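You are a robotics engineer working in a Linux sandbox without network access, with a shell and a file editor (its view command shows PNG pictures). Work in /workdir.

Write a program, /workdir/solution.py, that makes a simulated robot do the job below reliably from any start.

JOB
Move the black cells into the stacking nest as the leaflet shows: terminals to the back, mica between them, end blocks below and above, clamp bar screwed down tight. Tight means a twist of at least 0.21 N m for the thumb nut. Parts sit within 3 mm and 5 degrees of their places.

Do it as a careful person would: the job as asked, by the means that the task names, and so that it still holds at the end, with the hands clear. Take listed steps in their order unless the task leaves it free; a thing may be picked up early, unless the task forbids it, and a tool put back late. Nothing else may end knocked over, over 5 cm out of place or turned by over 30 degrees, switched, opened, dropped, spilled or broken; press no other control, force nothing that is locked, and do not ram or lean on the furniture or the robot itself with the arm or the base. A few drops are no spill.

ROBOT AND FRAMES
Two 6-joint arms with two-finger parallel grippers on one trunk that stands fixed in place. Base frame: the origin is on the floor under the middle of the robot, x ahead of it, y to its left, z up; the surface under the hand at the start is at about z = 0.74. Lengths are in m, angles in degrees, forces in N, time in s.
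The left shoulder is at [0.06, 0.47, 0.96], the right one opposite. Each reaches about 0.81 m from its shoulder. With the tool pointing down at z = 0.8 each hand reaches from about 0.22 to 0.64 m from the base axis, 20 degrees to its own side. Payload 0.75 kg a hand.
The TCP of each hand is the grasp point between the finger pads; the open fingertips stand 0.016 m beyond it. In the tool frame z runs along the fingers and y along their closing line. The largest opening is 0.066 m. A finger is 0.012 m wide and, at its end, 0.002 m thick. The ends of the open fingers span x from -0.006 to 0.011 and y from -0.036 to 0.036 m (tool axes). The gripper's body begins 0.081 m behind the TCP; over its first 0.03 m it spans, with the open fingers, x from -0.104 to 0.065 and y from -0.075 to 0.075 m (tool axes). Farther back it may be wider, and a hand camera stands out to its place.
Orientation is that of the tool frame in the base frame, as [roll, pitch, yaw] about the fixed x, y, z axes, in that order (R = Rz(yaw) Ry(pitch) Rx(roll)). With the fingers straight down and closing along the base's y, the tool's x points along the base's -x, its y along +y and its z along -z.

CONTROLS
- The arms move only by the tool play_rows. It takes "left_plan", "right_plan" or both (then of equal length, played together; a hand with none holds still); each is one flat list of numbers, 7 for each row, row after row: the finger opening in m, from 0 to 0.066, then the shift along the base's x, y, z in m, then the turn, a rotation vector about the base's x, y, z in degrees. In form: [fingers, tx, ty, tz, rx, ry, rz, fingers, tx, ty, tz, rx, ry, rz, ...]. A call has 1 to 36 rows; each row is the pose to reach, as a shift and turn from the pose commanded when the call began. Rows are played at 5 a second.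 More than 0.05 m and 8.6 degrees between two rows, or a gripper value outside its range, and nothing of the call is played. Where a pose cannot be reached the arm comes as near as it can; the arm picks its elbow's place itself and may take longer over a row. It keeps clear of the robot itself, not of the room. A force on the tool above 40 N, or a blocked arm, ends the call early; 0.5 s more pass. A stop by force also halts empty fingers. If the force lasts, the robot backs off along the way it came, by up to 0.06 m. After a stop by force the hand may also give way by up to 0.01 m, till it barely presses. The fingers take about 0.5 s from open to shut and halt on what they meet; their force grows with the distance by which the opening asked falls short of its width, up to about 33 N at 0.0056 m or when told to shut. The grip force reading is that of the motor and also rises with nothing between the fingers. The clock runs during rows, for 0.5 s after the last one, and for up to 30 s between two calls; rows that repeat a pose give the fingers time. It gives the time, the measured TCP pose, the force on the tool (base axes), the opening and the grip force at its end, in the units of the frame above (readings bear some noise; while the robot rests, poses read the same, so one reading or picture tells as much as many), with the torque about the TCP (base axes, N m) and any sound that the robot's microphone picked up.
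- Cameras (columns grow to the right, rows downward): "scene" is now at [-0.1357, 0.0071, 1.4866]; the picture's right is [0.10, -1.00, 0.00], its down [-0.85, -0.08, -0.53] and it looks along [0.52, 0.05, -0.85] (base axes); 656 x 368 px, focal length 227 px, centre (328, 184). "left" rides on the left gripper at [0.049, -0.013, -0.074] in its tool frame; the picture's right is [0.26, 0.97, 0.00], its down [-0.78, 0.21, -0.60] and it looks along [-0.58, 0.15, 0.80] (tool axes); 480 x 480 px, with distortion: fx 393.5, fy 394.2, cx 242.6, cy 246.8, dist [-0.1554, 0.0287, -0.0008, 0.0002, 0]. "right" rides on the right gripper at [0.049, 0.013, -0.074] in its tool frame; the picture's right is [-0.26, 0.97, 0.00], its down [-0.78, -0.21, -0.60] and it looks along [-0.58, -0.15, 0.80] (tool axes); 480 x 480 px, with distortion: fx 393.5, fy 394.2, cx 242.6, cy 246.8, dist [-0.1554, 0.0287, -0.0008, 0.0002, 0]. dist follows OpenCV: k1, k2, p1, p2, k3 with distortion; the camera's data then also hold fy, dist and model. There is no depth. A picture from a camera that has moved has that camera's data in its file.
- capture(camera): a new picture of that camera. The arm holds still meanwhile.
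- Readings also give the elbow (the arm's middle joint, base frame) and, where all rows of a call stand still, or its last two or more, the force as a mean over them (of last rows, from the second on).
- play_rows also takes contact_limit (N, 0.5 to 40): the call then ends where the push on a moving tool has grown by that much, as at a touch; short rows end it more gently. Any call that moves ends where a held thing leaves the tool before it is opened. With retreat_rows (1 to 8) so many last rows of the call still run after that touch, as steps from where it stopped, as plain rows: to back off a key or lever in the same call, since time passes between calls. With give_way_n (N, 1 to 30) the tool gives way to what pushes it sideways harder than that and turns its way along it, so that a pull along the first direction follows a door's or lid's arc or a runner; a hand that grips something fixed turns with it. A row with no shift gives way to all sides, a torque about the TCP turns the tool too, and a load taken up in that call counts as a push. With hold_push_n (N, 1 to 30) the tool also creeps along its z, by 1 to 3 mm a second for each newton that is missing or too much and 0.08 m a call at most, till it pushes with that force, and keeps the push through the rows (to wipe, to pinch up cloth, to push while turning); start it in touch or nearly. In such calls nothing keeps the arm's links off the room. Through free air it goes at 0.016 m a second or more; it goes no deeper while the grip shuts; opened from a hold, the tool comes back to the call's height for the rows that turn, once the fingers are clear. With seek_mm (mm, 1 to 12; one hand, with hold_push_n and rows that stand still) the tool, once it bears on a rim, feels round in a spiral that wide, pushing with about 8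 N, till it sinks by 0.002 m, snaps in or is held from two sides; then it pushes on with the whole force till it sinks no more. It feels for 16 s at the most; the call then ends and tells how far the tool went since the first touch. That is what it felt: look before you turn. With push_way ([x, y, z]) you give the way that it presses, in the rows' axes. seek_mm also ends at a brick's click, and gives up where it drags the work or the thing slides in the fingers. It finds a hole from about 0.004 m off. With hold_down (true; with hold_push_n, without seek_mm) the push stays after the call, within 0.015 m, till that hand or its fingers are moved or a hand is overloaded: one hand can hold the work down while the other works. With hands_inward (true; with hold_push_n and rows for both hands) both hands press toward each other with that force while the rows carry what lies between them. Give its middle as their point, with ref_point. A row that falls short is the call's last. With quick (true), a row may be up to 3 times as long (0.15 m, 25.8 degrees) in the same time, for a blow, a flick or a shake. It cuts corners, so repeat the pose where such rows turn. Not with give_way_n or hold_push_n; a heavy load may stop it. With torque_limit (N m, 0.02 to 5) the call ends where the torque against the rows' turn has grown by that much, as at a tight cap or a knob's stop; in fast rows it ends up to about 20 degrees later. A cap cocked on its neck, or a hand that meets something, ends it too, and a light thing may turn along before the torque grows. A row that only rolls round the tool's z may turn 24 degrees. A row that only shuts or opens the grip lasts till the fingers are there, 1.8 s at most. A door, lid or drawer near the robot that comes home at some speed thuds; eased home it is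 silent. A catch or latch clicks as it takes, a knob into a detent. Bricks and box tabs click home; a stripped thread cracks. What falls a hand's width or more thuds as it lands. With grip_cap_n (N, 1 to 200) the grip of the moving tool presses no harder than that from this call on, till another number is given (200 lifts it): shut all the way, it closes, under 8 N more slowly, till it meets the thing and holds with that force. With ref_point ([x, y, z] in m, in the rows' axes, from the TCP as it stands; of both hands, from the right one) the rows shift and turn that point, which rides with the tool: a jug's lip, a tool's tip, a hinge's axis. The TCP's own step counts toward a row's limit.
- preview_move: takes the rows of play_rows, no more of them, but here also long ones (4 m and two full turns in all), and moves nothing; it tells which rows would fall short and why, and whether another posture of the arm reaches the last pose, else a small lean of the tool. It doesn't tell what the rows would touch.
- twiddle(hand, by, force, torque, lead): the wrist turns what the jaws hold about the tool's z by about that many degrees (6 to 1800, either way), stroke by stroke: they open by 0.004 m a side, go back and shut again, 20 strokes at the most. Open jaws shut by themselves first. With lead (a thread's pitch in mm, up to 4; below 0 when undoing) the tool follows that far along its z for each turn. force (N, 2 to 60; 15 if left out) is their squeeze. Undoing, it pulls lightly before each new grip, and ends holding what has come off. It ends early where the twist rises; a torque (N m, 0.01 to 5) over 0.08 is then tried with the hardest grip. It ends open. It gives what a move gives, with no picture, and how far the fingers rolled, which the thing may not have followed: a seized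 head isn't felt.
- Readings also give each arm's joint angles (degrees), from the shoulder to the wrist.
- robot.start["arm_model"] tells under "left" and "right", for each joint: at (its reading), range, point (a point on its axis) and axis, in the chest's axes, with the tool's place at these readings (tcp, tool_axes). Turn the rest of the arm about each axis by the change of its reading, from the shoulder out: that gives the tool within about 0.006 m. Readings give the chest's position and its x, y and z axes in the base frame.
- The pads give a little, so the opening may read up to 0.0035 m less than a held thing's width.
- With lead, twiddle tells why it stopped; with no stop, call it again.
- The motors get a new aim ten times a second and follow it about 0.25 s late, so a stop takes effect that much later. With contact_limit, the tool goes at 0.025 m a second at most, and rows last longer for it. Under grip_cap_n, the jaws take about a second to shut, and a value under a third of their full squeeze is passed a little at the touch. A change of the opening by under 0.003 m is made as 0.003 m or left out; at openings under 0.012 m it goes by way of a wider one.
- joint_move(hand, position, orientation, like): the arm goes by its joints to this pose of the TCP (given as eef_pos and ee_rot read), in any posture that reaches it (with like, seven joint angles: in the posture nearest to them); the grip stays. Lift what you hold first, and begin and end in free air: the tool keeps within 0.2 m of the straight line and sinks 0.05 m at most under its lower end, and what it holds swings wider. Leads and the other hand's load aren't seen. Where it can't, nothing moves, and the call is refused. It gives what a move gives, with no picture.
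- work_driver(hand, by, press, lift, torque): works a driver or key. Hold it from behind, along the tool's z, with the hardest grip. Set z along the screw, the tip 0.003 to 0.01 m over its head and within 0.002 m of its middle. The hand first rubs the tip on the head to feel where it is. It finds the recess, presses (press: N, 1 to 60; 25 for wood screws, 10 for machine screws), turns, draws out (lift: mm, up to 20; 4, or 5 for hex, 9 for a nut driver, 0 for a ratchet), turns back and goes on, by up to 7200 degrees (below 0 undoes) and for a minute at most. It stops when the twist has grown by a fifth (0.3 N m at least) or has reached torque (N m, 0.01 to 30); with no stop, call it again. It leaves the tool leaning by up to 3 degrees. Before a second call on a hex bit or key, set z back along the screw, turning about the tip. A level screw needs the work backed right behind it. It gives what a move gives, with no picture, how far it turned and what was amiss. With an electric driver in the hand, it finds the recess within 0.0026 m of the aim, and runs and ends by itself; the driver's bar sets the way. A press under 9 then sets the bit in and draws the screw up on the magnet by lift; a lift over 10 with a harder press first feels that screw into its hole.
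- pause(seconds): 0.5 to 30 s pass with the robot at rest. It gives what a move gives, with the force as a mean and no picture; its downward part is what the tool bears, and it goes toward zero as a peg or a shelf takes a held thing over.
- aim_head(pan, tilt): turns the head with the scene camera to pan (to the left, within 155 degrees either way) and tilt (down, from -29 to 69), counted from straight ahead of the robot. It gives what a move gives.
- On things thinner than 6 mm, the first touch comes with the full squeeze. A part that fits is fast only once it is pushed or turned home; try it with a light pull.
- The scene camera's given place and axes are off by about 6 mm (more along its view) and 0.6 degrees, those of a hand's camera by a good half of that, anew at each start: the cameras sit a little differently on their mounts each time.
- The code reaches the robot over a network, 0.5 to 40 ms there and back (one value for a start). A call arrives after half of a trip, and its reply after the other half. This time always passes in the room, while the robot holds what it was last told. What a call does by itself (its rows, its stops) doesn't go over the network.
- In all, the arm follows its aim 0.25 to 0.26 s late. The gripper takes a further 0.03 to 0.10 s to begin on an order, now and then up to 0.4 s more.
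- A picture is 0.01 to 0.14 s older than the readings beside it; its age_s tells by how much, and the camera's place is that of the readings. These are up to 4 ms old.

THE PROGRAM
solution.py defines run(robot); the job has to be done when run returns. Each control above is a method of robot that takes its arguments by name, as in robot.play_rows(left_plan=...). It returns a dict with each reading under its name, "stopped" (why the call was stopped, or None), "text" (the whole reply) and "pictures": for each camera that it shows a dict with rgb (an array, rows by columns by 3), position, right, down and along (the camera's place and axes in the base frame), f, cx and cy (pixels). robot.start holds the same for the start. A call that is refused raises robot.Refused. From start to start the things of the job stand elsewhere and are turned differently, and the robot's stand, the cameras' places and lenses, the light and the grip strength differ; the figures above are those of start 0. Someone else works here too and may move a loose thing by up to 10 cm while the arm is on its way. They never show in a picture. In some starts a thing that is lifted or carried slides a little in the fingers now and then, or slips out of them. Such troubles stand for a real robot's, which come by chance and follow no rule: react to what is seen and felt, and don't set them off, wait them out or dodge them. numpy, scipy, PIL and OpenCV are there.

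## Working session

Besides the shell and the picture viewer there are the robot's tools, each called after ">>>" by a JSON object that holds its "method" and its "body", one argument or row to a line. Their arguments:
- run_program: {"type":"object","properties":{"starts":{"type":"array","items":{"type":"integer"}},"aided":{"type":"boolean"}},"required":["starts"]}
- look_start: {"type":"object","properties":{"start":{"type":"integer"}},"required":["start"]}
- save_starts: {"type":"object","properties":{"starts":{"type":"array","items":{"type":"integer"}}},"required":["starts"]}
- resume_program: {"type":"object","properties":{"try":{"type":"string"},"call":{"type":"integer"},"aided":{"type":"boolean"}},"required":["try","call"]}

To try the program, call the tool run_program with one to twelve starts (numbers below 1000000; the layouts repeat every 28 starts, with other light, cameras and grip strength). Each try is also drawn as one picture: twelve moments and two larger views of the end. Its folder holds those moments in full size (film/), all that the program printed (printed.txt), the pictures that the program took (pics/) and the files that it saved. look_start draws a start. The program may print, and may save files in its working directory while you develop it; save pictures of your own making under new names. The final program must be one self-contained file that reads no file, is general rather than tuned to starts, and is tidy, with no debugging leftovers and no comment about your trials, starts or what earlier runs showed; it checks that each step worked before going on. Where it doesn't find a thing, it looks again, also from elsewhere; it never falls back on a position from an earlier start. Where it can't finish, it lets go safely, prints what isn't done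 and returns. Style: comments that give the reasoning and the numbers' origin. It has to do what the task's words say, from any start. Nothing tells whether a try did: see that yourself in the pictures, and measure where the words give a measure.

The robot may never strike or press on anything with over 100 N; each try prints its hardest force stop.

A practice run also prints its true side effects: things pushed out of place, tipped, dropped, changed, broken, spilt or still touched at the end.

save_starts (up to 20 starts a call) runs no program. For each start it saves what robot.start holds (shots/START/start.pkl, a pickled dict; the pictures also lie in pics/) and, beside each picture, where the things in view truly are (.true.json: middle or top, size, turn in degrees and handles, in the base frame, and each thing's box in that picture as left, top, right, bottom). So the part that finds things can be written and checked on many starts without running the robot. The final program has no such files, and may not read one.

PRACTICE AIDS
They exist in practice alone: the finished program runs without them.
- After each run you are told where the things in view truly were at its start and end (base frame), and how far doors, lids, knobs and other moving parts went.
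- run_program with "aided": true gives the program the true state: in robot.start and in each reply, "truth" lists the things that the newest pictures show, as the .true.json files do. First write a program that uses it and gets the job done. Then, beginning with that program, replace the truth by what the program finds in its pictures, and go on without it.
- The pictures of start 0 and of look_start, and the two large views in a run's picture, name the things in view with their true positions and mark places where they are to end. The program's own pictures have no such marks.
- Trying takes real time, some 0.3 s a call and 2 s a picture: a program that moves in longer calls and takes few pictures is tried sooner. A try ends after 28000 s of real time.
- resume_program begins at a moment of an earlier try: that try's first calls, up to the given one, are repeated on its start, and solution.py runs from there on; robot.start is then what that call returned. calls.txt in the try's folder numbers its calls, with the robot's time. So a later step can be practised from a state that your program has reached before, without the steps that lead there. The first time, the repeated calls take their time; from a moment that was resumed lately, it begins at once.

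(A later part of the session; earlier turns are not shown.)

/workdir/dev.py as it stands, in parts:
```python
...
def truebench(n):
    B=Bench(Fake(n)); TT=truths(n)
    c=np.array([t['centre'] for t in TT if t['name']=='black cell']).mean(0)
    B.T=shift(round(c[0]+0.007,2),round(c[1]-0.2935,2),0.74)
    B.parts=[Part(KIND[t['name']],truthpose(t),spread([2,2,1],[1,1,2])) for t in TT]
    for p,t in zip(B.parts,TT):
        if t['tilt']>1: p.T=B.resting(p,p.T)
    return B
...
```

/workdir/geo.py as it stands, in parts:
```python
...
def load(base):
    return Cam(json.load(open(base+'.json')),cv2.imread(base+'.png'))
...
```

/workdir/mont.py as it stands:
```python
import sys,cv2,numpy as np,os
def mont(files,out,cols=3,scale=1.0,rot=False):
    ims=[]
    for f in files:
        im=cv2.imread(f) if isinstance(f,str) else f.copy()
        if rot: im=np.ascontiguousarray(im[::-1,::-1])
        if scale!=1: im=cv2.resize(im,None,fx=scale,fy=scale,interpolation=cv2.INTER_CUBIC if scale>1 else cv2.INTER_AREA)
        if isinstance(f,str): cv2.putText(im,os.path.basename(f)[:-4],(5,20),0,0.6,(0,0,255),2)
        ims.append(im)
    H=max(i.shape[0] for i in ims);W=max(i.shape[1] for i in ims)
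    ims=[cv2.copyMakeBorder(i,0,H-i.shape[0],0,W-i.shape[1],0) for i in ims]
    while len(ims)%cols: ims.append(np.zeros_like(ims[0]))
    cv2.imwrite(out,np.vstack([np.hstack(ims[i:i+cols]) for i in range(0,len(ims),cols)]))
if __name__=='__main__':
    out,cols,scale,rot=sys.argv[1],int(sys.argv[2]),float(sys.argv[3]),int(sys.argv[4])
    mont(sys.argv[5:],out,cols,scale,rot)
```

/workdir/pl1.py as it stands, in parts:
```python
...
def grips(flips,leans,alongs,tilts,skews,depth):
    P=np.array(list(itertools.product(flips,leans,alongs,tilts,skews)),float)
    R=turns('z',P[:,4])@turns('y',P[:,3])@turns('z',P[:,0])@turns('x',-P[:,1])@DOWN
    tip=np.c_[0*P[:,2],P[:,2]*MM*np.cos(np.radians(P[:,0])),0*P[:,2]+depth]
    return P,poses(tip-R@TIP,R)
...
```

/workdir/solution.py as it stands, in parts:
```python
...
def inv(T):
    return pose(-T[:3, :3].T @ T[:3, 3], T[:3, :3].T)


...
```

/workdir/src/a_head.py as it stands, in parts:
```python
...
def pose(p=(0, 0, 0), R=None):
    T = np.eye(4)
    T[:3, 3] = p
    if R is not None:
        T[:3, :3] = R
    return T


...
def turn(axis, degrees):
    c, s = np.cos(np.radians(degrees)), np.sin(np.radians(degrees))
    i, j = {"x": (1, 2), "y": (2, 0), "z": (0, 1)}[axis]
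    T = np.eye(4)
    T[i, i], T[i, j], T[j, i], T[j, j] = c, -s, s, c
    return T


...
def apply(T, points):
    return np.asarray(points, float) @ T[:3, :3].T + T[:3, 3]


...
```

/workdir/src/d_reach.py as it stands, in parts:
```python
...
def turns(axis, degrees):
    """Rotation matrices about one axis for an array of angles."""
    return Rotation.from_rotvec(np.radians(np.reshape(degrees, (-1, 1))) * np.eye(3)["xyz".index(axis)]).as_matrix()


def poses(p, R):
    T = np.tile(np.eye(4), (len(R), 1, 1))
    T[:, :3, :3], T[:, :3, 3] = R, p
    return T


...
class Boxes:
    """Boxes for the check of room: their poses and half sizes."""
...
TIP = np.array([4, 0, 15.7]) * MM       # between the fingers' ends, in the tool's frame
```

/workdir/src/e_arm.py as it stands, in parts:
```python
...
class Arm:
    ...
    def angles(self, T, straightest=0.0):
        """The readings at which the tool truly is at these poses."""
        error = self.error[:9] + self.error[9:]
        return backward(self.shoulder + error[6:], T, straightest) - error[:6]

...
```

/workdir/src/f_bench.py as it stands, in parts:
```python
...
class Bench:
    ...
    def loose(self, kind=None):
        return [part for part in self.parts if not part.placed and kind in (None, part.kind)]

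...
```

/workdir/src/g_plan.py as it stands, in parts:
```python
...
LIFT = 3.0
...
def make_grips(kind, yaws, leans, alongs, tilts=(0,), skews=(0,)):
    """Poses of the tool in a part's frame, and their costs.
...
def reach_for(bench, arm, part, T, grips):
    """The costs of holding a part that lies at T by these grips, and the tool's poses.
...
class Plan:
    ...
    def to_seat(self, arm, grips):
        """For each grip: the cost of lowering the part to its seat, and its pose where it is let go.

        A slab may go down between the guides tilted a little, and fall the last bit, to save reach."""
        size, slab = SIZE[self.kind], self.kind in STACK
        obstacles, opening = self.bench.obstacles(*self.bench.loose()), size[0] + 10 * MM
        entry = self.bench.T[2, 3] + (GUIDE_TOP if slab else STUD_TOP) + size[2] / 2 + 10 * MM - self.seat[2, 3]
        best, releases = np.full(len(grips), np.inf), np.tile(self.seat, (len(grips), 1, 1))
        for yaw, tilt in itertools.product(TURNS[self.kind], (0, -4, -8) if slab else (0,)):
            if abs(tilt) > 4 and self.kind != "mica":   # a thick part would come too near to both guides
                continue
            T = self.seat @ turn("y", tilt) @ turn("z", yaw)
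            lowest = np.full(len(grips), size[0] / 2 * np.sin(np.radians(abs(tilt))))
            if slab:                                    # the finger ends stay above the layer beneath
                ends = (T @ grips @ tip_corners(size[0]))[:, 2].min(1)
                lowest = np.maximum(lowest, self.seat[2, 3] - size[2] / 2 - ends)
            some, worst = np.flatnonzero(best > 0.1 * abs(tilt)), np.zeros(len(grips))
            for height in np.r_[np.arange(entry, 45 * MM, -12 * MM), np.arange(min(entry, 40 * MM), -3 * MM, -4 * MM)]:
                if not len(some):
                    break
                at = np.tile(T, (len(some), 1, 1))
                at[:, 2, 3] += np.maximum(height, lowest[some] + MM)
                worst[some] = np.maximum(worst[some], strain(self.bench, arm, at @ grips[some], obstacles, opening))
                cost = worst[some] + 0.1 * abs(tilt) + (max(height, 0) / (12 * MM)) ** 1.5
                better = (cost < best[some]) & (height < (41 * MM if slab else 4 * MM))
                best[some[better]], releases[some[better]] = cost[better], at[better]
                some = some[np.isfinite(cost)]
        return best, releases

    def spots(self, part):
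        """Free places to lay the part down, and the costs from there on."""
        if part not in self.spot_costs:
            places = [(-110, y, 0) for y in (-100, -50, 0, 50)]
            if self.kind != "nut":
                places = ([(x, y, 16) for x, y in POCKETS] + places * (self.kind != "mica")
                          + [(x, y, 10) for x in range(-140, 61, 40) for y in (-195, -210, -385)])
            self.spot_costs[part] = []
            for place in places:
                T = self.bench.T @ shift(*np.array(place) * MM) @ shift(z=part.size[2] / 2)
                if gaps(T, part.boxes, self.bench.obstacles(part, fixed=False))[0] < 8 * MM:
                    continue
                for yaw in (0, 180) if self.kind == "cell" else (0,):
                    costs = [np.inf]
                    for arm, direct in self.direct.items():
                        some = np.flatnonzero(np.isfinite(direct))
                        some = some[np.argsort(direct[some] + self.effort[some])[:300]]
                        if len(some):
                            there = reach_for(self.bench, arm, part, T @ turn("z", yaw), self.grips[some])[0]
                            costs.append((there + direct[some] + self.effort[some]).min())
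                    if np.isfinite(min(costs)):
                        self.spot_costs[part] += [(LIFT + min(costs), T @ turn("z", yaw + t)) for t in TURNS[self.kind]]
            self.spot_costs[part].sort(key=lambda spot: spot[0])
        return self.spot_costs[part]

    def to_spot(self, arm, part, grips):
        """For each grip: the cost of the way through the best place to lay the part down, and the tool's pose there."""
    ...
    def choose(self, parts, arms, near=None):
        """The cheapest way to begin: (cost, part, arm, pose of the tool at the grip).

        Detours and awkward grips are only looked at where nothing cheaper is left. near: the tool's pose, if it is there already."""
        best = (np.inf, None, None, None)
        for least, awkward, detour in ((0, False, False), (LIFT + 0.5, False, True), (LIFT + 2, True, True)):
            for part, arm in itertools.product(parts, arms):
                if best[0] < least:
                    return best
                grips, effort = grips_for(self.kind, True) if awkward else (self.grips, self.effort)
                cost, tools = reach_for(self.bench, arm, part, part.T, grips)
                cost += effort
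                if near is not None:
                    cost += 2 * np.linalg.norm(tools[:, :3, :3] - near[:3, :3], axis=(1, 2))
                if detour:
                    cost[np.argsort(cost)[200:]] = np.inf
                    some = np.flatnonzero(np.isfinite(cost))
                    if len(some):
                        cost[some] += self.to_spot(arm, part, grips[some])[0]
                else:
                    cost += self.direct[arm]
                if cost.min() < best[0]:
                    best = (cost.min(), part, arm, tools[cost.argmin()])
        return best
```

```bash
cd /workdir && python3 - <<'E'
s=open('/workdir/src/g_plan.py').read()
s=s.replace('''(0, -4, -8) if slab else (0,)):
            if abs(tilt) > 4 and self.kind != "mica":   # a thick part would come too near to both guides
                continue
''','''(0, -4, -8, -12, -16) if slab else (0,)):
''')
s=s.replace("best > 0.1 * abs(tilt)","best > slant").replace("worst[some] + 0.1 * abs(tilt) +","worst[some] + slant +")
s=s.replace('''            T = self.seat @ turn("y", tilt) @ turn("z", yaw)
''','''            T = self.seat @ turn("y", tilt) @ turn("z", yaw)
            slant = abs(tilt) * (0.04 + 8 * size[2])    # a thick part has little play left then
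''')
s=s.replace('''places = [(-110, y, 0) for y in (-100, -50, 0, 50)]''','''places = [(-110, y, 0) for y in (-50, 0, 40)] + [(-183, y, 0) for y in range(-60, 301, 60)]''')
s=s.replace('''                if detour:
                    cost[np.argsort(cost)[200:]] = np.inf
                    some = np.flatnonzero(np.isfinite(cost))
                    if len(some):
                        cost[some] += self.to_spot(arm, part, grips[some])[0]
''','''                if detour:
                    cost[np.argsort(cost)[200:]] = np.inf
                    some = np.flatnonzero(np.isfinite(cost))
                    if len(some):
                        cost[some] += np.minimum(self.to_spot(arm, part, grips[some])[0], self.to_seat(arm, grips[some])[0])
''').replace("(LIFT + 2, True, True)","(LIFT + 1.5, True, True)")
open('/workdir/src/g_plan.py','w').write(s)
E
(python3 pl2.py 0 1 2 3 4 5 6 7 8 9 10 11 12 13 > tmp/p1.txt 2>&1 &  python3 pl2.py 14 15 16 17 18 19 20 21 22 23 24 25 26 27 > tmp/p2.txt 2>&1; wait); cat tmp/p1.txt tmp/p2.txt | awk '/==|NO WAY|none|legs|Error|block/ || /\[([2-9]|1[0-9])\./' | cut -c1-230
```

```text
== start 0 [0.48, 0.05]
 0 block [4.7] r at[-146 -206] lean36 tilt0 yaw0 al-48 d-4.0 b76 -> seat c4.0 drop12 tilt-16 b34
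12 block [0.2] r at[ 124 -218] lean-36 tilt0 yaw0 al-0 d-4.0 b41 -> seat c0.0 drop2 tilt0 b34
legs 16 time 20
== start 1 [0.53, -0.0]
 0 block [4.9] r at[-153 -215] lean33 tilt0 yaw180 al48 d-4.0 b106 -> seat c4.2 drop16 tilt16 b31
 1 cell  [3.7] l at[-97 207] lean33 tilt0 yaw0 al-48 d-4.0 b92 -> seat c2.9 drop8 tilt16 b31
 3 cell  [3.0] l at[-97 380] lean42 tilt0 yaw0 al-54 d-4.0 b104 -> seat c2.1 drop7 tilt12 b33
 4 mica  [2.1] r at[-148 -388] lean33 tilt0 yaw180 al48 d-4.0 b115 -> seat c1.4 drop13 tilt16 b31
 5 cell  [2.8] l at[ -7 380] lean45 tilt0 yaw0 al-54 d-4.0 b80 -> seat c1.8 drop5 tilt8 b30
 7 cell  [2.2] l at[ 83 207] lean-21 tilt0 yaw180 al6 d-4.0 b33 -> seat c2.1 drop6 tilt12 b34
 9 cell  [2.0] l at[ 83 380] lean24 tilt0 yaw0 al12 d-4.0 b31 -> seat c1.8 drop5 tilt8 b29
11 cell  [2.8] l at[ -7 207] lean24 tilt0 yaw0 al-12 d-4.0 b39 -> seat c2.6 drop8 tilt16 b30
12 block [1.5] r at[ 107 -216] lean-30 tilt0 yaw-8 al-15 d-4.0 b36 -> seat c0.1 drop2 tilt0 b34
legs 16 time 18
== start 2 [0.48, 0.05]
 0 block [4.8] r at[-140 -210] lean36 tilt0 yaw0 al-48 d-4.0 b76 -> seat c4.0 drop12 tilt-16 b34
12 block [1.5] r at[ 116 -210] lean-30 tilt0 yaw-8 al-15 d-4.0 b35 -> seat c0.1 drop2 tilt0 b37
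legs 16 time 23
== start 3 [0.48, 0.05]
 0 block [4.3] l at[-162 -206] lean-33 tilt0 yaw180 al0 d-4.0 b41 -> spot [1.0] l at[-183  120] lean30 tilt0 yaw180 al48 d-3.5 b111 -> seat c0.2 drop1 tilt0 b47
 2 mica  [2.0] r at[-158 -384] lean36 tilt0 yaw180 al48 d-4.0 b129 -> seat c1.6 drop13 tilt16 b34
 4 mica  [2.1] r at[  32 -389] lean36 tilt0 yaw180 al48 d-4.0 b83 -> seat c1.6 drop12 tilt12 b28
12 block [7.0] r at[ 190 -197] lean40 tilt4 yaw148 al-15 d-0.4 b41 -> seat c0.1 drop1 tilt0 b59
15 nut   NO WAY
legs 16 time 19
== start 4 [0.48, 0.05]
 0 block [4.1] r at[-151 -219] lean-12 tilt0 yaw0 al0 d-4.0 b105 -> spot [1.0] l at[-183   60] lean30 tilt0 yaw180 al48 d-3.5 b75 -> seat c0.2 drop1 tilt0 b47
 4 mica  [2.0] r at[ -70 -213] lean36 tilt0 yaw180 al48 d-4.0 b92 -> seat c1.6 drop12 tilt12 b28
12 block [0.2] r at[ 135 -215] lean-36 tilt0 yaw0 al-0 d-4.0 b52 -> seat c0.0 drop2 tilt0 b34
legs 17 time 20
== start 5 [0.48, 0.05]
 0 block [4.7] r at[-168 -214] lean36 tilt0 yaw180 al48 d-4.0 b111 -> seat c4.0 drop12 tilt16 b34
12 block [0.2] r at[ 125 -185] lean-36 tilt0 yaw0 al0 d-4.0 b54 -> seat c0.0 drop2 tilt0 b34
legs 16 time 22
== start 6 [0.48, 0.1]
 0 block [2.4] l at[-151 -214] lean36 tilt0 yaw0 al-48 d-3.1 b38 -> seat c1.6 drop12 tilt0 b64
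 2 mica  [3.2] l at[ -67 -212] lean27 tilt0 yaw0 al30 d-4.0 b35 -> spot [0.1] l at[-97 207] lean15 tilt0 yaw0 al-30 d-4.0 b109 -> seat c0.0 drop5 tilt0 b51
 4 mica  [3.3] r at[-156 -415] lean-0 tilt0 yaw0 al-0 d-4.0 b117 -> spot [0.3] l at[-140 -195] lean36 tilt0 yaw0 al-54 d-4.0 b39 -> seat c0.0 drop6 tilt0 b63
 6 mica  [3.0] r at[ -68 -386] lean-0 tilt0 yaw0 al-0 d-4.0 b99 -> spot [0.0] l at[-140 -195] lean-12 tilt0 yaw180 al6 d-4.0 b32 -> seat c0.0 drop5 tilt0 b58
12 block [1.0] r at[ 115 -210] lean39 tilt0 yaw180 al-30 d-4.0 b39 -> seat c0.6 drop2 tilt0 b25
none nut
legs 18 time 18
== start 7 [0.43, 0.1]
 0 block [1.1] l at[-138 -217] lean33 tilt0 yaw0 al-48 d-3.3 b39 -> seat c0.2 drop1 tilt0 b76
 2 mica  [2.6] r at[-154 -386] lean39 tilt0 yaw180 al48 d-4.0 b135 -> seat c2.2 drop14 tilt16 b31
 4 mica  [2.6] r at[  40 -378] lean39 tilt0 yaw0 al-48 d-4.0 b72 -> seat c2.2 drop14 tilt-16 b31
12 block [0.7] r at[ 150 -182] lean30 tilt0 yaw180 al-36 d-4.0 b39 -> seat c0.3 drop4 tilt0 b35
legs 16 time 18
== start 8 [0.48, 0.05]
 0 block [4.8] r at[-134 -209] lean36 tilt0 yaw0 al-48 d-4.0 b75 -> seat c4.0 drop12 tilt-16 b34
 4 mica  [2.0] r at[ -56 -380] lean36 tilt0 yaw0 al-48 d-4.0 b91 -> seat c1.6 drop12 tilt-12 b28
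12 block [6.6] r at[ 171 -211] lean40 tilt8 yaw156 al-15 d-7.2 b38 -> seat c0.0 drop9 tilt0 b59
legs 16 time 21
== start 9 [0.48, 0.15]
 0 block [0.9] l at[-156 -208] lean27 tilt0 yaw0 al-42 d-4.0 b50 -> seat c0.4 drop1 tilt0 b69
 2 mica  [2.2] l at[ -55 -210] lean33 tilt0 yaw0 al-24 d-4.0 b38 -> seat c2.0 drop13 tilt-16 b48
 4 mica  [3.0] r at[-149 -385] lean-0 tilt0 yaw0 al0 d-4.0 b108 -> spot [0.0] l at[-140 -195] lean3 tilt0 yaw180 al12 d-4.0 b32 -> seat c0.0 drop4 tilt0 b58
 6 mica  [3.0] r at[ -55 -385] lean-0 tilt0 yaw0 al-0 d-4.0 b89 -> spot [0.0] l at[-140 -195] lean-0 tilt0 yaw180 al6 d-4.0 b35 -> seat c0.0 drop4 tilt0 b59
 8 mica  [3.0] r at[  30 -210] lean12 tilt0 yaw180 al-0 d-4.0 b32 -> spot [0.0] l at[-140 -195] lean-0 tilt0 yaw180 al6 d-4.0 b35 -> seat c0.0 drop4 tilt0 b53
10 mica  [2.7] r at[  30 -382] lean48 tilt0 yaw180 al-12 d-4.0 b77 -> seat c2.4 drop14 tilt16 b25
12 block [3.3] r at[ 111 -211] lean51 tilt0 yaw180 al-36 d-2.1 b53 -> seat c2.0 drop12 tilt0 b19
legs 19 time 18
== start 10 [0.48, -0.15]
 0 block [0.8] r at[-128 -204] lean30 tilt0 yaw0 al-48 d-4.0 b112 -> seat c0.2 drop2 tilt0 b43
 3 cell  [3.4] l at[ -7 207] lean-21 tilt0 yaw0 al-12 d-4.0 b61 -> spot [0.2] r at[-183    0] lean9 tilt0 yaw0 al-24 d-4.0 b99 -> seat c0.0 drop1 tilt0 b57
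 5 cell  [3.3] l at[ 83 207] lean-36 tilt0 yaw180 al6 d-4.0 b37 -> spot [0.1] r at[-97 207] lean-9 tilt0 yaw0 al-12 d-4.0 b36 -> seat c0.0 drop1 tilt0 b68
 7 cell  [3.0] l at[-97 380] lean-0 tilt0 yaw0 al-0 d-4.0 b96 -> spot [0.0] r at[-97 207] lean-9 tilt0 yaw0 al-6 d-4.0 b33 -> seat c0.0 drop1 tilt0 b66
 9 cell  [3.0] l at[ -7 380] lean-0 tilt0 yaw0 al-0 d-4.0 b75 -> spot [0.0] r at[-97 207] lean-9 tilt0 yaw0 al-6 d-4.0 b33 -> seat c0.0 drop1 tilt0 b65
11 cell  [3.0] l at[ 83 380] lean-0 tilt0 yaw0 al-0 d-4.0 b47 -> spot [0.0] r at[-97 207] lean-9 tilt0 yaw0 al-6 d-4.0 b33 -> seat c0.0 drop1 tilt0 b63
12 block [0.0] r at[ 129 -208] lean-0 tilt0 yaw0 al-0 d-4.0 b45 -> seat c0.0 drop1 tilt0 b53
legs 21 time 21
== start 11 [0.43, 0.1]
 0 block [1.1] l at[-137 -212] lean33 tilt0 yaw0 al-48 d-3.3 b39 -> seat c0.2 drop1 tilt0 b76
 2 mica  [2.0] r at[ -55 -218] lean42 tilt0 yaw180 al54 d-4.0 b94 -> seat c1.3 drop14 tilt16 b32
 4 mica  [2.8] r at[-128 -383] lean39 tilt0 yaw0 al-48 d-4.0 b106 -> seat c2.2 drop14 tilt-16 b31
12 block [0.2] r at[ 108 -215] lean-33 tilt0 yaw0 al-12 d-4.0 b56 -> seat c0.0 drop2 tilt0 b33
15 nut   NO WAY
legs 15 time 20
== start 12 [0.48, 0.15]
 0 block [0.9] l at[-140 -210] lean30 tilt0 yaw0 al-48 d-4.0 b49 -> seat c0.2 drop2 tilt0 b70
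 2 mica  [2.2] l at[ -55 -210] lean33 tilt0 yaw0 al-24 d-4.0 b38 -> seat c2.0 drop13 tilt-16 b48
 4 mica  [3.0] r at[-146 -385] lean-0 tilt0 yaw0 al0 d-4.0 b107 -> spot [0.0] l at[-140 -210] lean-0 tilt0 yaw180 al18 d-4.0 b34 -> seat c0.0 drop4 tilt0 b62
 6 mica  [3.0] r at[ -62 -393] lean-0 tilt0 yaw0 al-0 d-4.0 b92 -> spot [0.0] l at[-140 -210] lean-3 tilt0 yaw180 al6 d-4.0 b33 -> seat c0.0 drop4 tilt0 b61
 8 mica  [3.1] r at[  69 -210] lean-15 tilt0 yaw0 al-24 d-4.0 b32 -> spot [0.0] l at[-140 -210] lean-3 tilt0 yaw180 al6 d-4.0 b33 -> seat c0.0 drop4 tilt0 b60
10 mica  [2.7] r at[  22 -378] lean48 tilt0 yaw180 al-12 d-4.0 b84 -> seat c2.4 drop14 tilt16 b25
12 block [8.5] r at[ 152 -241] lean50 tilt8 yaw148 al-15 d-7.3 b43 -> seat c0.4 drop10 tilt0 b36
15 nut   NO WAY
legs 18 time 18
== start 13 [0.43, 0.1]
 0 block [0.8] l at[-136 -205] lean30 tilt0 yaw0 al-48 d-4.0 b40 -> seat c0.2 drop2 tilt0 b74
 4 mica  [2.0] r at[ -54 -202] lean42 tilt0 yaw0 al-54 d-4.0 b46 -> seat c1.3 drop14 tilt-16 b32
12 block [5.3] r at[ 165 -208] lean50 tilt0 yaw156 al15 d-1.8 b43 -> seat c0.6 drop8 tilt0 b56
legs 16 time 20
== start 14 [0.53, -0.0]
 0 block [5.0] r at[-127 -211] lean33 tilt0 yaw180 al48 d-4.0 b98 -> seat c4.2 drop16 tilt16 b31
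 1 cell  [3.7] l at[-97 207] lean33 tilt0 yaw0 al-48 d-4.0 b92 -> seat c2.9 drop8 tilt16 b31
 3 cell  [3.0] l at[-97 380] lean42 tilt0 yaw0 al-54 d-4.0 b104 -> seat c2.1 drop7 tilt12 b33
 5 cell  [2.8] l at[ -7 380] lean45 tilt0 yaw0 al-54 d-4.0 b80 -> seat c1.8 drop5 tilt8 b30
 7 cell  [2.2] l at[ 83 207] lean-21 tilt0 yaw180 al6 d-4.0 b33 -> seat c2.1 drop6 tilt12 b34
 9 cell  [2.0] l at[ 83 380] lean24 tilt0 yaw0 al12 d-4.0 b31 -> seat c1.8 drop5 tilt8 b29
11 cell  [2.8] l at[ -7 207] lean24 tilt0 yaw0 al-12 d-4.0 b39 -> seat c2.6 drop8 tilt16 b30
12 block [2.6] r at[ 124 -239] lean-30 tilt-4 yaw-8 al-0 d-5.8 b37 -> seat c0.0 drop5 tilt0 b34
legs 16 time 18
== start 15 [0.48, 0.05]
 0 block [4.1] r at[-157 -216] lean-12 tilt0 yaw0 al0 d-4.0 b106 -> spot [1.0] l at[-183   60] lean30 tilt0 yaw180 al48 d-3.5 b75 -> seat c0.2 drop1 tilt0 b47
 4 mica  [2.0] r at[-152 -389] lean36 tilt0 yaw180 al48 d-4.0 b126 -> seat c1.6 drop12 tilt12 b28
12 block [10.4] r at[ 186 -201] lean40 tilt8 yaw148 al-30 d2.0 b40 -> seat c0.3 drop4 tilt0 b63
15 nut   NO WAY
legs 16 time 19
== start 16 [0.43, 0.1]
 0 block [0.9] l at[-140 -210] lean30 tilt0 yaw0 al-48 d-4.0 b38 -> seat c0.2 drop2 tilt0 b74
 2 mica  [2.2] r at[  50 -379] lean42 tilt0 yaw0 al-54 d-4.0 b66 -> seat c1.3 drop14 tilt-16 b32
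 4 mica  [2.8] r at[ -50 -390] lean39 tilt0 yaw180 al48 d-4.0 b114 -> seat c2.2 drop14 tilt16 b31
12 block [0.2] r at[ 114 -192] lean-33 tilt0 yaw0 al-12 d-4.0 b49 -> seat c0.0 drop2 tilt0 b33
legs 16 time 21
== start 17 [0.53, -0.0]
 0 block [4.9] r at[-154 -217] lean33 tilt0 yaw180 al48 d-4.0 b103 -> seat c4.2 drop16 tilt16 b31
 1 cell  [3.7] l at[-97 207] lean33 tilt0 yaw0 al-48 d-4.0 b92 -> seat c2.9 drop8 tilt16 b31
 3 cell  [3.0] l at[-97 380] lean42 tilt0 yaw0 al-54 d-4.0 b104 -> seat c2.1 drop7 tilt12 b33
 5 cell  [2.8] l at[ -7 380] lean45 tilt0 yaw0 al-54 d-4.0 b80 -> seat c1.8 drop5 tilt8 b30
 7 cell  [2.2] l at[ 83 207] lean-21 tilt0 yaw180 al6 d-4.0 b33 -> seat c2.1 drop6 tilt12 b34
 9 cell  [2.0] l at[ 83 380] lean24 tilt0 yaw0 al12 d-4.0 b31 -> seat c1.8 drop5 tilt8 b29
11 cell  [2.8] l at[ -7 207] lean24 tilt0 yaw0 al-12 d-4.0 b39 -> seat c2.6 drop8 tilt16 b30
12 block [2.9] r at[ 107 -208] lean27 tilt0 yaw180 al-54 d-4.0 b33 -> seat c2.1 drop16 tilt0 b32
15 nut   NO WAY
legs 15 time 18
== start 18 [0.48, 0.05]
 0 block [4.8] r at[-127 -204] lean36 tilt0 yaw0 al-48 d-4.0 b72 -> seat c4.0 drop12 tilt-16 b34
 2 mica  [2.1] r at[  25 -390] lean36 tilt0 yaw180 al48 d-4.0 b83 -> seat c1.6 drop13 tilt16 b34
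 4 mica  [2.3] r at[  30 -210] lean36 tilt0 yaw180 al48 d-4.0 b66 -> seat c1.6 drop12 tilt12 b28
12 block [5.0] r at[ 144 -206] lean40 tilt4 yaw156 al-0 d-5.8 b40 -> seat c0.0 drop6 tilt0 b53
legs 16 time 23
== start 19 [0.43, 0.1]
 0 block [0.9] l at[-132 -209] lean27 tilt0 yaw0 al-42 d-4.0 b36 -> seat c0.4 drop1 tilt0 b73
 4 mica  [3.0] r at[  30 -210] lean39 tilt0 yaw180 al48 d-4.0 b73 -> seat c2.2 drop14 tilt16 b31
12 block [0.2] r at[ 127 -240] lean-36 tilt0 yaw0 al0 d-4.0 b58 -> seat c0.0 drop2 tilt0 b32
legs 16 time 21
== start 20 [0.43, 0.1]
 0 block [0.9] l at[-146 -210] lean27 tilt0 yaw0 al-42 d-4.0 b36 -> seat c0.4 drop1 tilt0 b44
 2 mica  [2.0] r at[-152 -379] lean42 tilt0 yaw0 al-54 d-4.0 b108 -> seat c1.3 drop14 tilt-16 b32
 4 mica  [3.2] r at[  45 -210] lean39 tilt0 yaw180 al48 d-4.0 b70 -> seat c2.2 drop14 tilt16 b31
12 block [5.8] r at[ 146 -199] lean50 tilt0 yaw148 al30 d-4.0 b44 -> seat c0.3 drop3 tilt0 b52
legs 16 time 20
== start 21 [0.48, 0.05]
 0 block [4.3] r at[ 121 -237] lean-33 tilt0 yaw0 al0 d-4.0 b42 -> spot [1.0] l at[-183  120] lean30 tilt0 yaw0 al-48 d-3.5 b111 -> seat c0.2 drop1 tilt0 b47
 2 mica  [2.2] r at[  39 -389] lean36 tilt0 yaw180 al48 d-4.0 b79 -> seat c1.6 drop13 tilt16 b34
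 4 mica  [2.2] r at[-156 -388] lean36 tilt0 yaw180 al48 d-4.0 b126 -> seat c1.6 drop12 tilt12 b28
12 block [0.2] r at[-131 -208] lean-36 tilt0 yaw0 al0 d-4.0 b112 -> seat c0.0 drop2 tilt0 b34
legs 17 time 17
== start 22 [0.48, 0.05]
 0 block [4.0] r at[-144 -203] lean-0 tilt0 yaw0 al-0 d-4.0 b93 -> spot [1.0] l at[-183  -60] lean30 tilt0 yaw0 al-48 d-3.5 b73 -> seat c0.2 drop1 tilt0 b47
 4 mica  [2.2] r at[ -64 -208] lean36 tilt0 yaw0 al-48 d-4.0 b59 -> seat c1.6 drop12 tilt-12 b28
12 block [0.2] r at[ 156 -220] lean-36 tilt0 yaw0 al-0 d-4.0 b45 -> seat c0.0 drop2 tilt0 b34
15 nut   NO WAY
legs 16 time 17
== start 23 [0.43, -0.1]
 0 block [0.8] r at[ 144 -199] lean30 tilt0 yaw180 al48 d-4.0 b52 -> seat c0.2 drop2 tilt0 b43
 3 cell  [3.7] l at[ 83 380] lean42 tilt0 yaw0 al-54 d-4.0 b57 -> seat c2.7 drop8 tilt16 b32
 5 cell  [3.1] l at[ 83 207] lean48 tilt0 yaw0 al-54 d-4.0 b60 -> seat c2.0 drop5 tilt8 b31
 7 cell  [2.3] l at[-97 380] lean-30 tilt0 yaw180 al-12 d-4.0 b123 -> seat c2.1 drop5 tilt8 b29
11 cell  [3.0] l at[ -7 207] lean-0 tilt0 yaw0 al-0 d-4.0 b65 -> spot [0.0] r at[-97 207] lean-15 tilt0 yaw0 al-6 d-4.0 b34 -> seat c0.0 drop1 tilt0 b72
12 block [0.0] r at[-145 -210] lean-0 tilt0 yaw0 al-0 d-4.0 b126 -> seat c0.0 drop1 tilt0 b55
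legs 17 time 22
== start 24 [0.53, -0.0]
 0 block [4.9] r at[-167 -142] lean33 tilt0 yaw0 al-48 d-4.0 b63 -> seat c4.2 drop16 tilt-16 b31
 1 cell  [3.7] l at[-97 207] lean33 tilt0 yaw0 al-48 d-4.0 b92 -> seat c2.9 drop8 tilt16 b31
 3 cell  [3.0] l at[-97 380] lean42 tilt0 yaw0 al-54 d-4.0 b104 -> seat c2.1 drop7 tilt12 b33
 5 cell  [2.8] l at[ -7 380] lean45 tilt0 yaw0 al-54 d-4.0 b80 -> seat c1.8 drop5 tilt8 b30
 7 cell  [2.2] l at[ 83 207] lean-21 tilt0 yaw180 al6 d-4.0 b33 -> seat c2.1 drop6 tilt12 b34
 9 cell  [2.0] l at[ 83 380] lean24 tilt0 yaw0 al12 d-4.0 b31 -> seat c1.8 drop5 tilt8 b29
11 cell  [2.8] l at[ -7 207] lean24 tilt0 yaw0 al-12 d-4.0 b39 -> seat c2.6 drop8 tilt16 b30
12 block [2.8] r at[ 124 -207] lean40 tilt0 yaw164 al0 d-4.0 b39 -> seat c0.2 drop2 tilt0 b47
legs 16 time 17
== start 25 [0.43, -0.1]
 0 block [0.8] r at[-123 -192] lean30 tilt0 yaw0 al-48 d-4.0 b112 -> seat c0.2 drop2 tilt0 b74
 3 cell  [3.2] l at[ -7 207] lean-0 tilt0 yaw0 al-12 d-4.0 b68 -> spot [0.2] r at[-183  120] lean9 tilt0 yaw0 al-24 d-4.0 b58 -> seat c0.0 drop1 tilt0 b58
 5 cell  [3.0] l at[ 83 207] lean48 tilt0 yaw0 al-54 d-4.0 b60 -> seat c2.0 drop5 tilt8 b31
 7 cell  [2.3] l at[-97 380] lean-30 tilt0 yaw180 al-12 d-4.0 b123 -> seat c2.1 drop5 tilt8 b29
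12 block [0.0] r at[ 212 -175] lean-9 tilt0 yaw0 al-6 d-4.0 b32 -> seat c0.0 drop1 tilt0 b65
legs 17 time 20
== start 26 [0.53, 0.1]
 0 block [4.0] r at[-130 -218] lean-0 tilt0 yaw0 al-0 d-4.0 b73 -> spot [1.0] l at[-183  -60] lean30 tilt0 yaw0 al-48 d-3.5 b78 -> seat c0.2 drop1 tilt0 b42
 2 mica  [9.0] l at[ -55 -210] lean-40 tilt-0 yaw-156 al15 d-4.0 b41 -> spot [0.3] l at[-97 207] lean27 tilt0 yaw0 al-48 d-4.0 b100 -> seat c0.0 drop6 tilt0 b39
 4 mica  NO WAY
 6 mica  [8.9] r at[ -55 -385] lean45 tilt0 yaw0 al12 d-4.0 b52 -> seat c8.6 drop40 tilt-16 b23
 8 mica  [3.6] r at[  38 -383] lean-0 tilt0 yaw0 al-0 d-4.0 b54 -> spot [0.6] l at[-140 -210] lean-30 tilt0 yaw180 al0 d-4.0 b37 -> seat c0.5 drop6 tilt0 b54
10 mica  [3.0] r at[  31 -205] lean42 tilt0 yaw180 al-24 d-4.0 b58 -> seat c2.4 drop14 tilt16 b25
12 block [4.4] r at[ 113 -205] lean50 tilt4 yaw164 al-15 d-5.8 b45 -> seat c0.3 drop6 tilt0 b33
15 nut   NO WAY
legs 17 time 30
== start 27 [0.48, 0.15]
 0 block [0.8] l at[-151 -186] lean30 tilt0 yaw0 al-48 d-4.0 b62 -> seat c0.2 drop2 tilt0 b70
 4 mica  [3.0] r at[-132 -379] lean-0 tilt0 yaw0 al-0 d-4.0 b104 -> spot [0.0] l at[-140 -195] lean3 tilt0 yaw180 al12 d-4.0 b32 -> seat c0.0 drop4 tilt0 b58
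 6 mica  [3.0] r at[ -55 -385] lean-0 tilt0 yaw0 al0 d-4.0 b89 -> spot [0.0] l at[-140 -195] lean-0 tilt0 yaw180 al6 d-4.0 b35 -> seat c0.0 drop4 tilt0 b59
 8 mica  [3.0] r at[  43 -209] lean-12 tilt0 yaw0 al-12 d-4.0 b32 -> spot [0.0] l at[-140 -195] lean-0 tilt0 yaw180 al6 d-4.0 b35 -> seat c0.0 drop4 tilt0 b53
10 mica  [6.8] r at[ 147 -381] lean-40 tilt-12 yaw-8 al-15 d-5.3 b42 -> seat c0.7 drop17 tilt8 b30
12 block [2.9] r at[ 130 -209] lean54 tilt0 yaw180 al-36 d-4.0 b47 -> seat c1.8 drop16 tilt0 b25
legs 19 time 19
```

```bash
cd /workdir && cat > pl3.py <<'E'
from dev import *
import g_dummy if False else None
E
cat > pl3.py <<'E'
from dev import *
def nutgrips(tilts):
    return make_grips('nut',range(0,360,10),range(-60,61,4),[0],[0])
for n in (3,10,11,12,15,17,19,20,22,23,26):
    B=truebench(n)
    for p in B.loose('nut'):
        rel=apply(inv(B.T),p.T[:3,3])*1000
        if rel[0]<50: continue
        p.T=pose(p.T[:3,3])
        print('== start',n,B.T[:2,3],rel[:2].round())
        for leaflet in(True,False):
          FB=FIXTURE_BOXES
          if not leaflet: FIXTURE_BOXES=Boxes(FB.T[:-1],FB.half[:-1])
          keep=B.parts; B.parts=[p]
          for tilt in(0,10,20):
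            P=np.array(list(itertools.product(range(0,360,10),range(-60,61,4),[-tilt,tilt] if tilt else [0])),float)
            R=turns('z',P[:,0])@turns('y',P[:,2])@turns('x',-P[:,1])@np.array([[0,1,0],[1,0,0],[0,0,-1.]])
            G=poses(np.array([0,0,-0.002])-R@TIP,R); out=''
            for arm in B.arms:
                c,tl=reach_for(B,arm,p,p.T,G); i=c.argmin()
                out+=f' | {arm.name} n={np.isfinite(c).sum()} '+(f'c={c[i]:.1f} {P[i]} b{arm.angles(tl[i])[0,2]:.0f}' if np.isfinite(c[i]) else '')
            print('   leaflet',leaflet,'tilt',tilt,out)
          FIXTURE_BOXES=FB; B.parts=keep
E
python3 pl3.py
```

```text
== start 3 [0.5 0.1] [101.  53.]
   leaflet True tilt 0  | left n=0  | right n=0 
   leaflet True tilt 10  | left n=1 c=0.0 [100.  12.  10.] b32 | right n=0 
   leaflet True tilt 20  | left n=21 c=0.8 [120.   0.  20.] b38 | right n=0 
   leaflet False tilt 0  | left n=0  | right n=0 
   leaflet False tilt 10  | left n=1 c=0.0 [100.  12.  10.] b32 | right n=0 
   leaflet False tilt 20  | left n=21 c=0.8 [120.   0.  20.] b38 | right n=0 
== start 10 [ 0.5 -0.1] [128. -80.]
   leaflet True tilt 0  | left n=0  | right n=136 c=0.0 [  0. -32.   0.] b44
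   leaflet True tilt 10  | left n=0  | right n=268 c=0.0 [ 20.  -4. -10.] b45
   leaflet True tilt 20  | left n=0  | right n=244 c=0.8 [ 50.   0. -20.] b56
   leaflet False tilt 0  | left n=0  | right n=136 c=0.0 [  0. -32.   0.] b44
   leaflet False tilt 10  | left n=0  | right n=268 c=0.0 [ 20.  -4. -10.] b45
   leaflet False tilt 20  | left n=0  | right n=244 c=0.8 [ 50.   0. -20.] b56
== start 11 [0.4 0.1] [109. -64.]
   leaflet True tilt 0  | left n=19 c=0.0 [10. 32.  0.] b43 | right n=0 
   leaflet True tilt 10  | left n=43 c=0.0 [70. 16. 10.] b33 | right n=0 
   leaflet True tilt 20  | left n=77 c=0.8 [140.   0.  20.] b38 | right n=1 c=2.4 [150.  56. -20.] b50
   leaflet False tilt 0  | left n=19 c=0.0 [10. 32.  0.] b43 | right n=0 
   leaflet False tilt 10  | left n=43 c=0.0 [70. 16. 10.] b33 | right n=0 
   leaflet False tilt 20  | left n=77 c=0.8 [140.   0.  20.] b38 | right n=1 c=2.4 [150.  56. -20.] b50
== start 12 [0.5 0.1] [119. -37.]
   leaflet True tilt 0  | left n=30 c=0.0 [10. 36.  0.] b40 | right n=0 
   leaflet True tilt 10  | left n=75 c=0.0 [ 10.  16. -10.] b32 | right n=0 
   leaflet True tilt 20  | left n=121 c=0.8 [170.   0.  20.] b35 | right n=0 
   leaflet False tilt 0  | left n=30 c=0.0 [10. 36.  0.] b40 | right n=0 
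   leaflet False tilt 10  | left n=75 c=0.0 [ 10.  16. -10.] b32 | right n=0 
   leaflet False tilt 20  | left n=121 c=0.8 [170.   0.  20.] b35 | right n=0 
== start 12 [0.5 0.1] [109.  21.]
   leaflet True tilt 0  | left n=52 c=0.0 [20. 12.  0.] b35 | right n=0 
   leaflet True tilt 10  | left n=116 c=0.0 [  0.   0. -10.] b35 | right n=0 
   leaflet True tilt 20  | left n=70 c=0.8 [120.   0.  20.] b51 | right n=0 
   leaflet False tilt 0  | left n=52 c=0.0 [20. 12.  0.] b35 | right n=0 
   leaflet False tilt 10  | left n=116 c=0.0 [  0.   0. -10.] b35 | right n=0 
   leaflet False tilt 20  | left n=70 c=0.8 [120.   0.  20.] b51 | right n=0 
== start 15 [0.5 0.1] [110. -28.]
   leaflet True tilt 0  | left n=0  | right n=0 
   leaflet True tilt 10  | left n=0  | right n=0 
   leaflet True tilt 20  | left n=1 c=2.4 [40. 48. 20.] b46 | right n=0 
   leaflet False tilt 0  | left n=0  | right n=0 
   leaflet False tilt 10  | left n=0  | right n=0 
   leaflet False tilt 20  | left n=1 c=2.4 [40. 48. 20.] b46 | right n=0 
== start 17 [ 0.5 -0. ] [110. -76.]
   leaflet True tilt 0  | left n=0  | right n=0 
   leaflet True tilt 10  | left n=0  | right n=0 
   leaflet True tilt 20  | left n=0  | right n=0 
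   leaflet False tilt 0  | left n=0  | right n=0 
   leaflet False tilt 10  | left n=0  | right n=0 
   leaflet False tilt 20  | left n=0  | right n=0 
== start 19 [0.4 0.1] [129.  37.]
   leaflet True tilt 0  | left n=124 c=0.0 [ 0. 12.  0.] b35 | right n=0 
   leaflet True tilt 10  | left n=231 c=0.0 [  0.  -4. -10.] b33 | right n=0 
   leaflet True tilt 20  | left n=187 c=0.8 [  0.   0. -20.] b53 | right n=0 
   leaflet False tilt 0  | left n=124 c=0.0 [ 0. 12.  0.] b35 | right n=0 
   leaflet False tilt 10  | left n=231 c=0.0 [  0.  -4. -10.] b33 | right n=0 
   leaflet False tilt 20  | left n=187 c=0.8 [  0.   0. -20.] b53 | right n=0 
== start 20 [0.4 0.1] [142.  34.]
   leaflet True tilt 0  | left n=99 c=0.0 [30. 20.  0.] b49 | right n=0 
   leaflet True tilt 10  | left n=240 c=0.0 [  0.   4. -10.] b37 | right n=0 
   leaflet True tilt 20  | left n=188 c=0.8 [  0.   0. -20.] b47 | right n=0 
   leaflet False tilt 0  | left n=99 c=0.0 [30. 20.  0.] b49 | right n=0 
   leaflet False tilt 10  | left n=240 c=0.0 [  0.   4. -10.] b37 | right n=0 
   leaflet False tilt 20  | left n=188 c=0.8 [  0.   0. -20.] b47 | right n=0 
== start 22 [0.5 0.1] [ 95. -98.]
   leaflet True tilt 0  | left n=0  | right n=0 
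   leaflet True tilt 10  | left n=0  | right n=7 c=0.5 [150.  36. -10.] b41
   leaflet True tilt 20  | left n=0  | right n=11 c=1.4 [130.  28. -20.] b38
   leaflet False tilt 0  | left n=0  | right n=0 
   leaflet False tilt 10  | left n=0  | right n=7 c=0.5 [150.  36. -10.] b41
   leaflet False tilt 20  | left n=0  | right n=11 c=1.4 [130.  28. -20.] b38
== start 23 [ 0.4 -0.1] [110.  14.]
   leaflet True tilt 0  | left n=0  | right n=82 c=0.0 [  0. -24.   0.] b44
   leaflet True tilt 10  | left n=0  | right n=183 c=0.0 [ 10.  -4. -10.] b38
   leaflet True tilt 20  | left n=0  | right n=97 c=0.8 [260.   0.  20.] b46
   leaflet False tilt 0  | left n=0  | right n=82 c=0.0 [  0. -24.   0.] b44
   leaflet False tilt 10  | left n=0  | right n=183 c=0.0 [ 10.  -4. -10.] b38
   leaflet False tilt 20  | left n=0  | right n=97 c=0.8 [260.   0.  20.] b46
== start 23 [ 0.4 -0.1] [154. -65.]
   leaflet True tilt 0  | left n=0  | right n=113 c=0.0 [60. 28.  0.] b43
   leaflet True tilt 10  | left n=0  | right n=252 c=0.0 [ 50.   4. -10.] b41
   leaflet True tilt 20  | left n=0  | right n=264 c=0.8 [330.   0. -20.] b40
   leaflet False tilt 0  | left n=0  | right n=113 c=0.0 [60. 28.  0.] b43
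   leaflet False tilt 10  | left n=0  | right n=252 c=0.0 [ 50.   4. -10.] b41
   leaflet False tilt 20  | left n=0  | right n=264 c=0.8 [330.   0. -20.] b40
== start 26 [0.5 0.1] [119.  23.]
   leaflet True tilt 0  | left n=1 c=0.7 [80. 36.  0.] b39 | right n=0 
   leaflet True tilt 10  | left n=2 c=0.4 [ 70.  36. -10.] b39 | right n=0 
   leaflet True tilt 20  | left n=0  | right n=0 
   leaflet False tilt 0  | left n=1 c=0.7 [80. 36.  0.] b39 | right n=0 
   leaflet False tilt 10  | left n=2 c=0.4 [ 70.  36. -10.] b39 | right n=0 
   leaflet False tilt 20  | left n=0  | right n=0 
```

```bash
cd /workdir && python3 - <<'E'
import cv2,numpy as np
from mont import mont
ims=[]
for n in (3,6,11,12,15,17,22,26):
    im=cv2.imread(f'shots/{n}/pics/000_scene.png'); 
    import pickle
    s=pickle.load(open(f'shots/{n}/start.pkl','rb')); im=np.ascontiguousarray(s['pictures']['scene']['rgb'][:,:,::-1])
    import json
    T=json.load(open(f'shots/{n}/pics/000_scene.true.json'))['things']; b=[t for t in T if t['name']=='clamp bar'][0]['box']; cx,cy=(b[0]+b[2])//2,(b[1]+b[3])//2
    c=cv2.copyMakeBorder(im,200,200,200,200,0)[cy+200-150:cy+200+30,cx+200-110:cx+200+130]; c=cv2.resize(c,None,fx=2,fy=2,interpolation=cv2.INTER_CUBIC); cv2.putText(c,str(n),(5,25),0,.9,(0,0,255),2); ims.append(c)
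mont(ims,'tmp/a.png',4)
E
```

```text
(no output)
```

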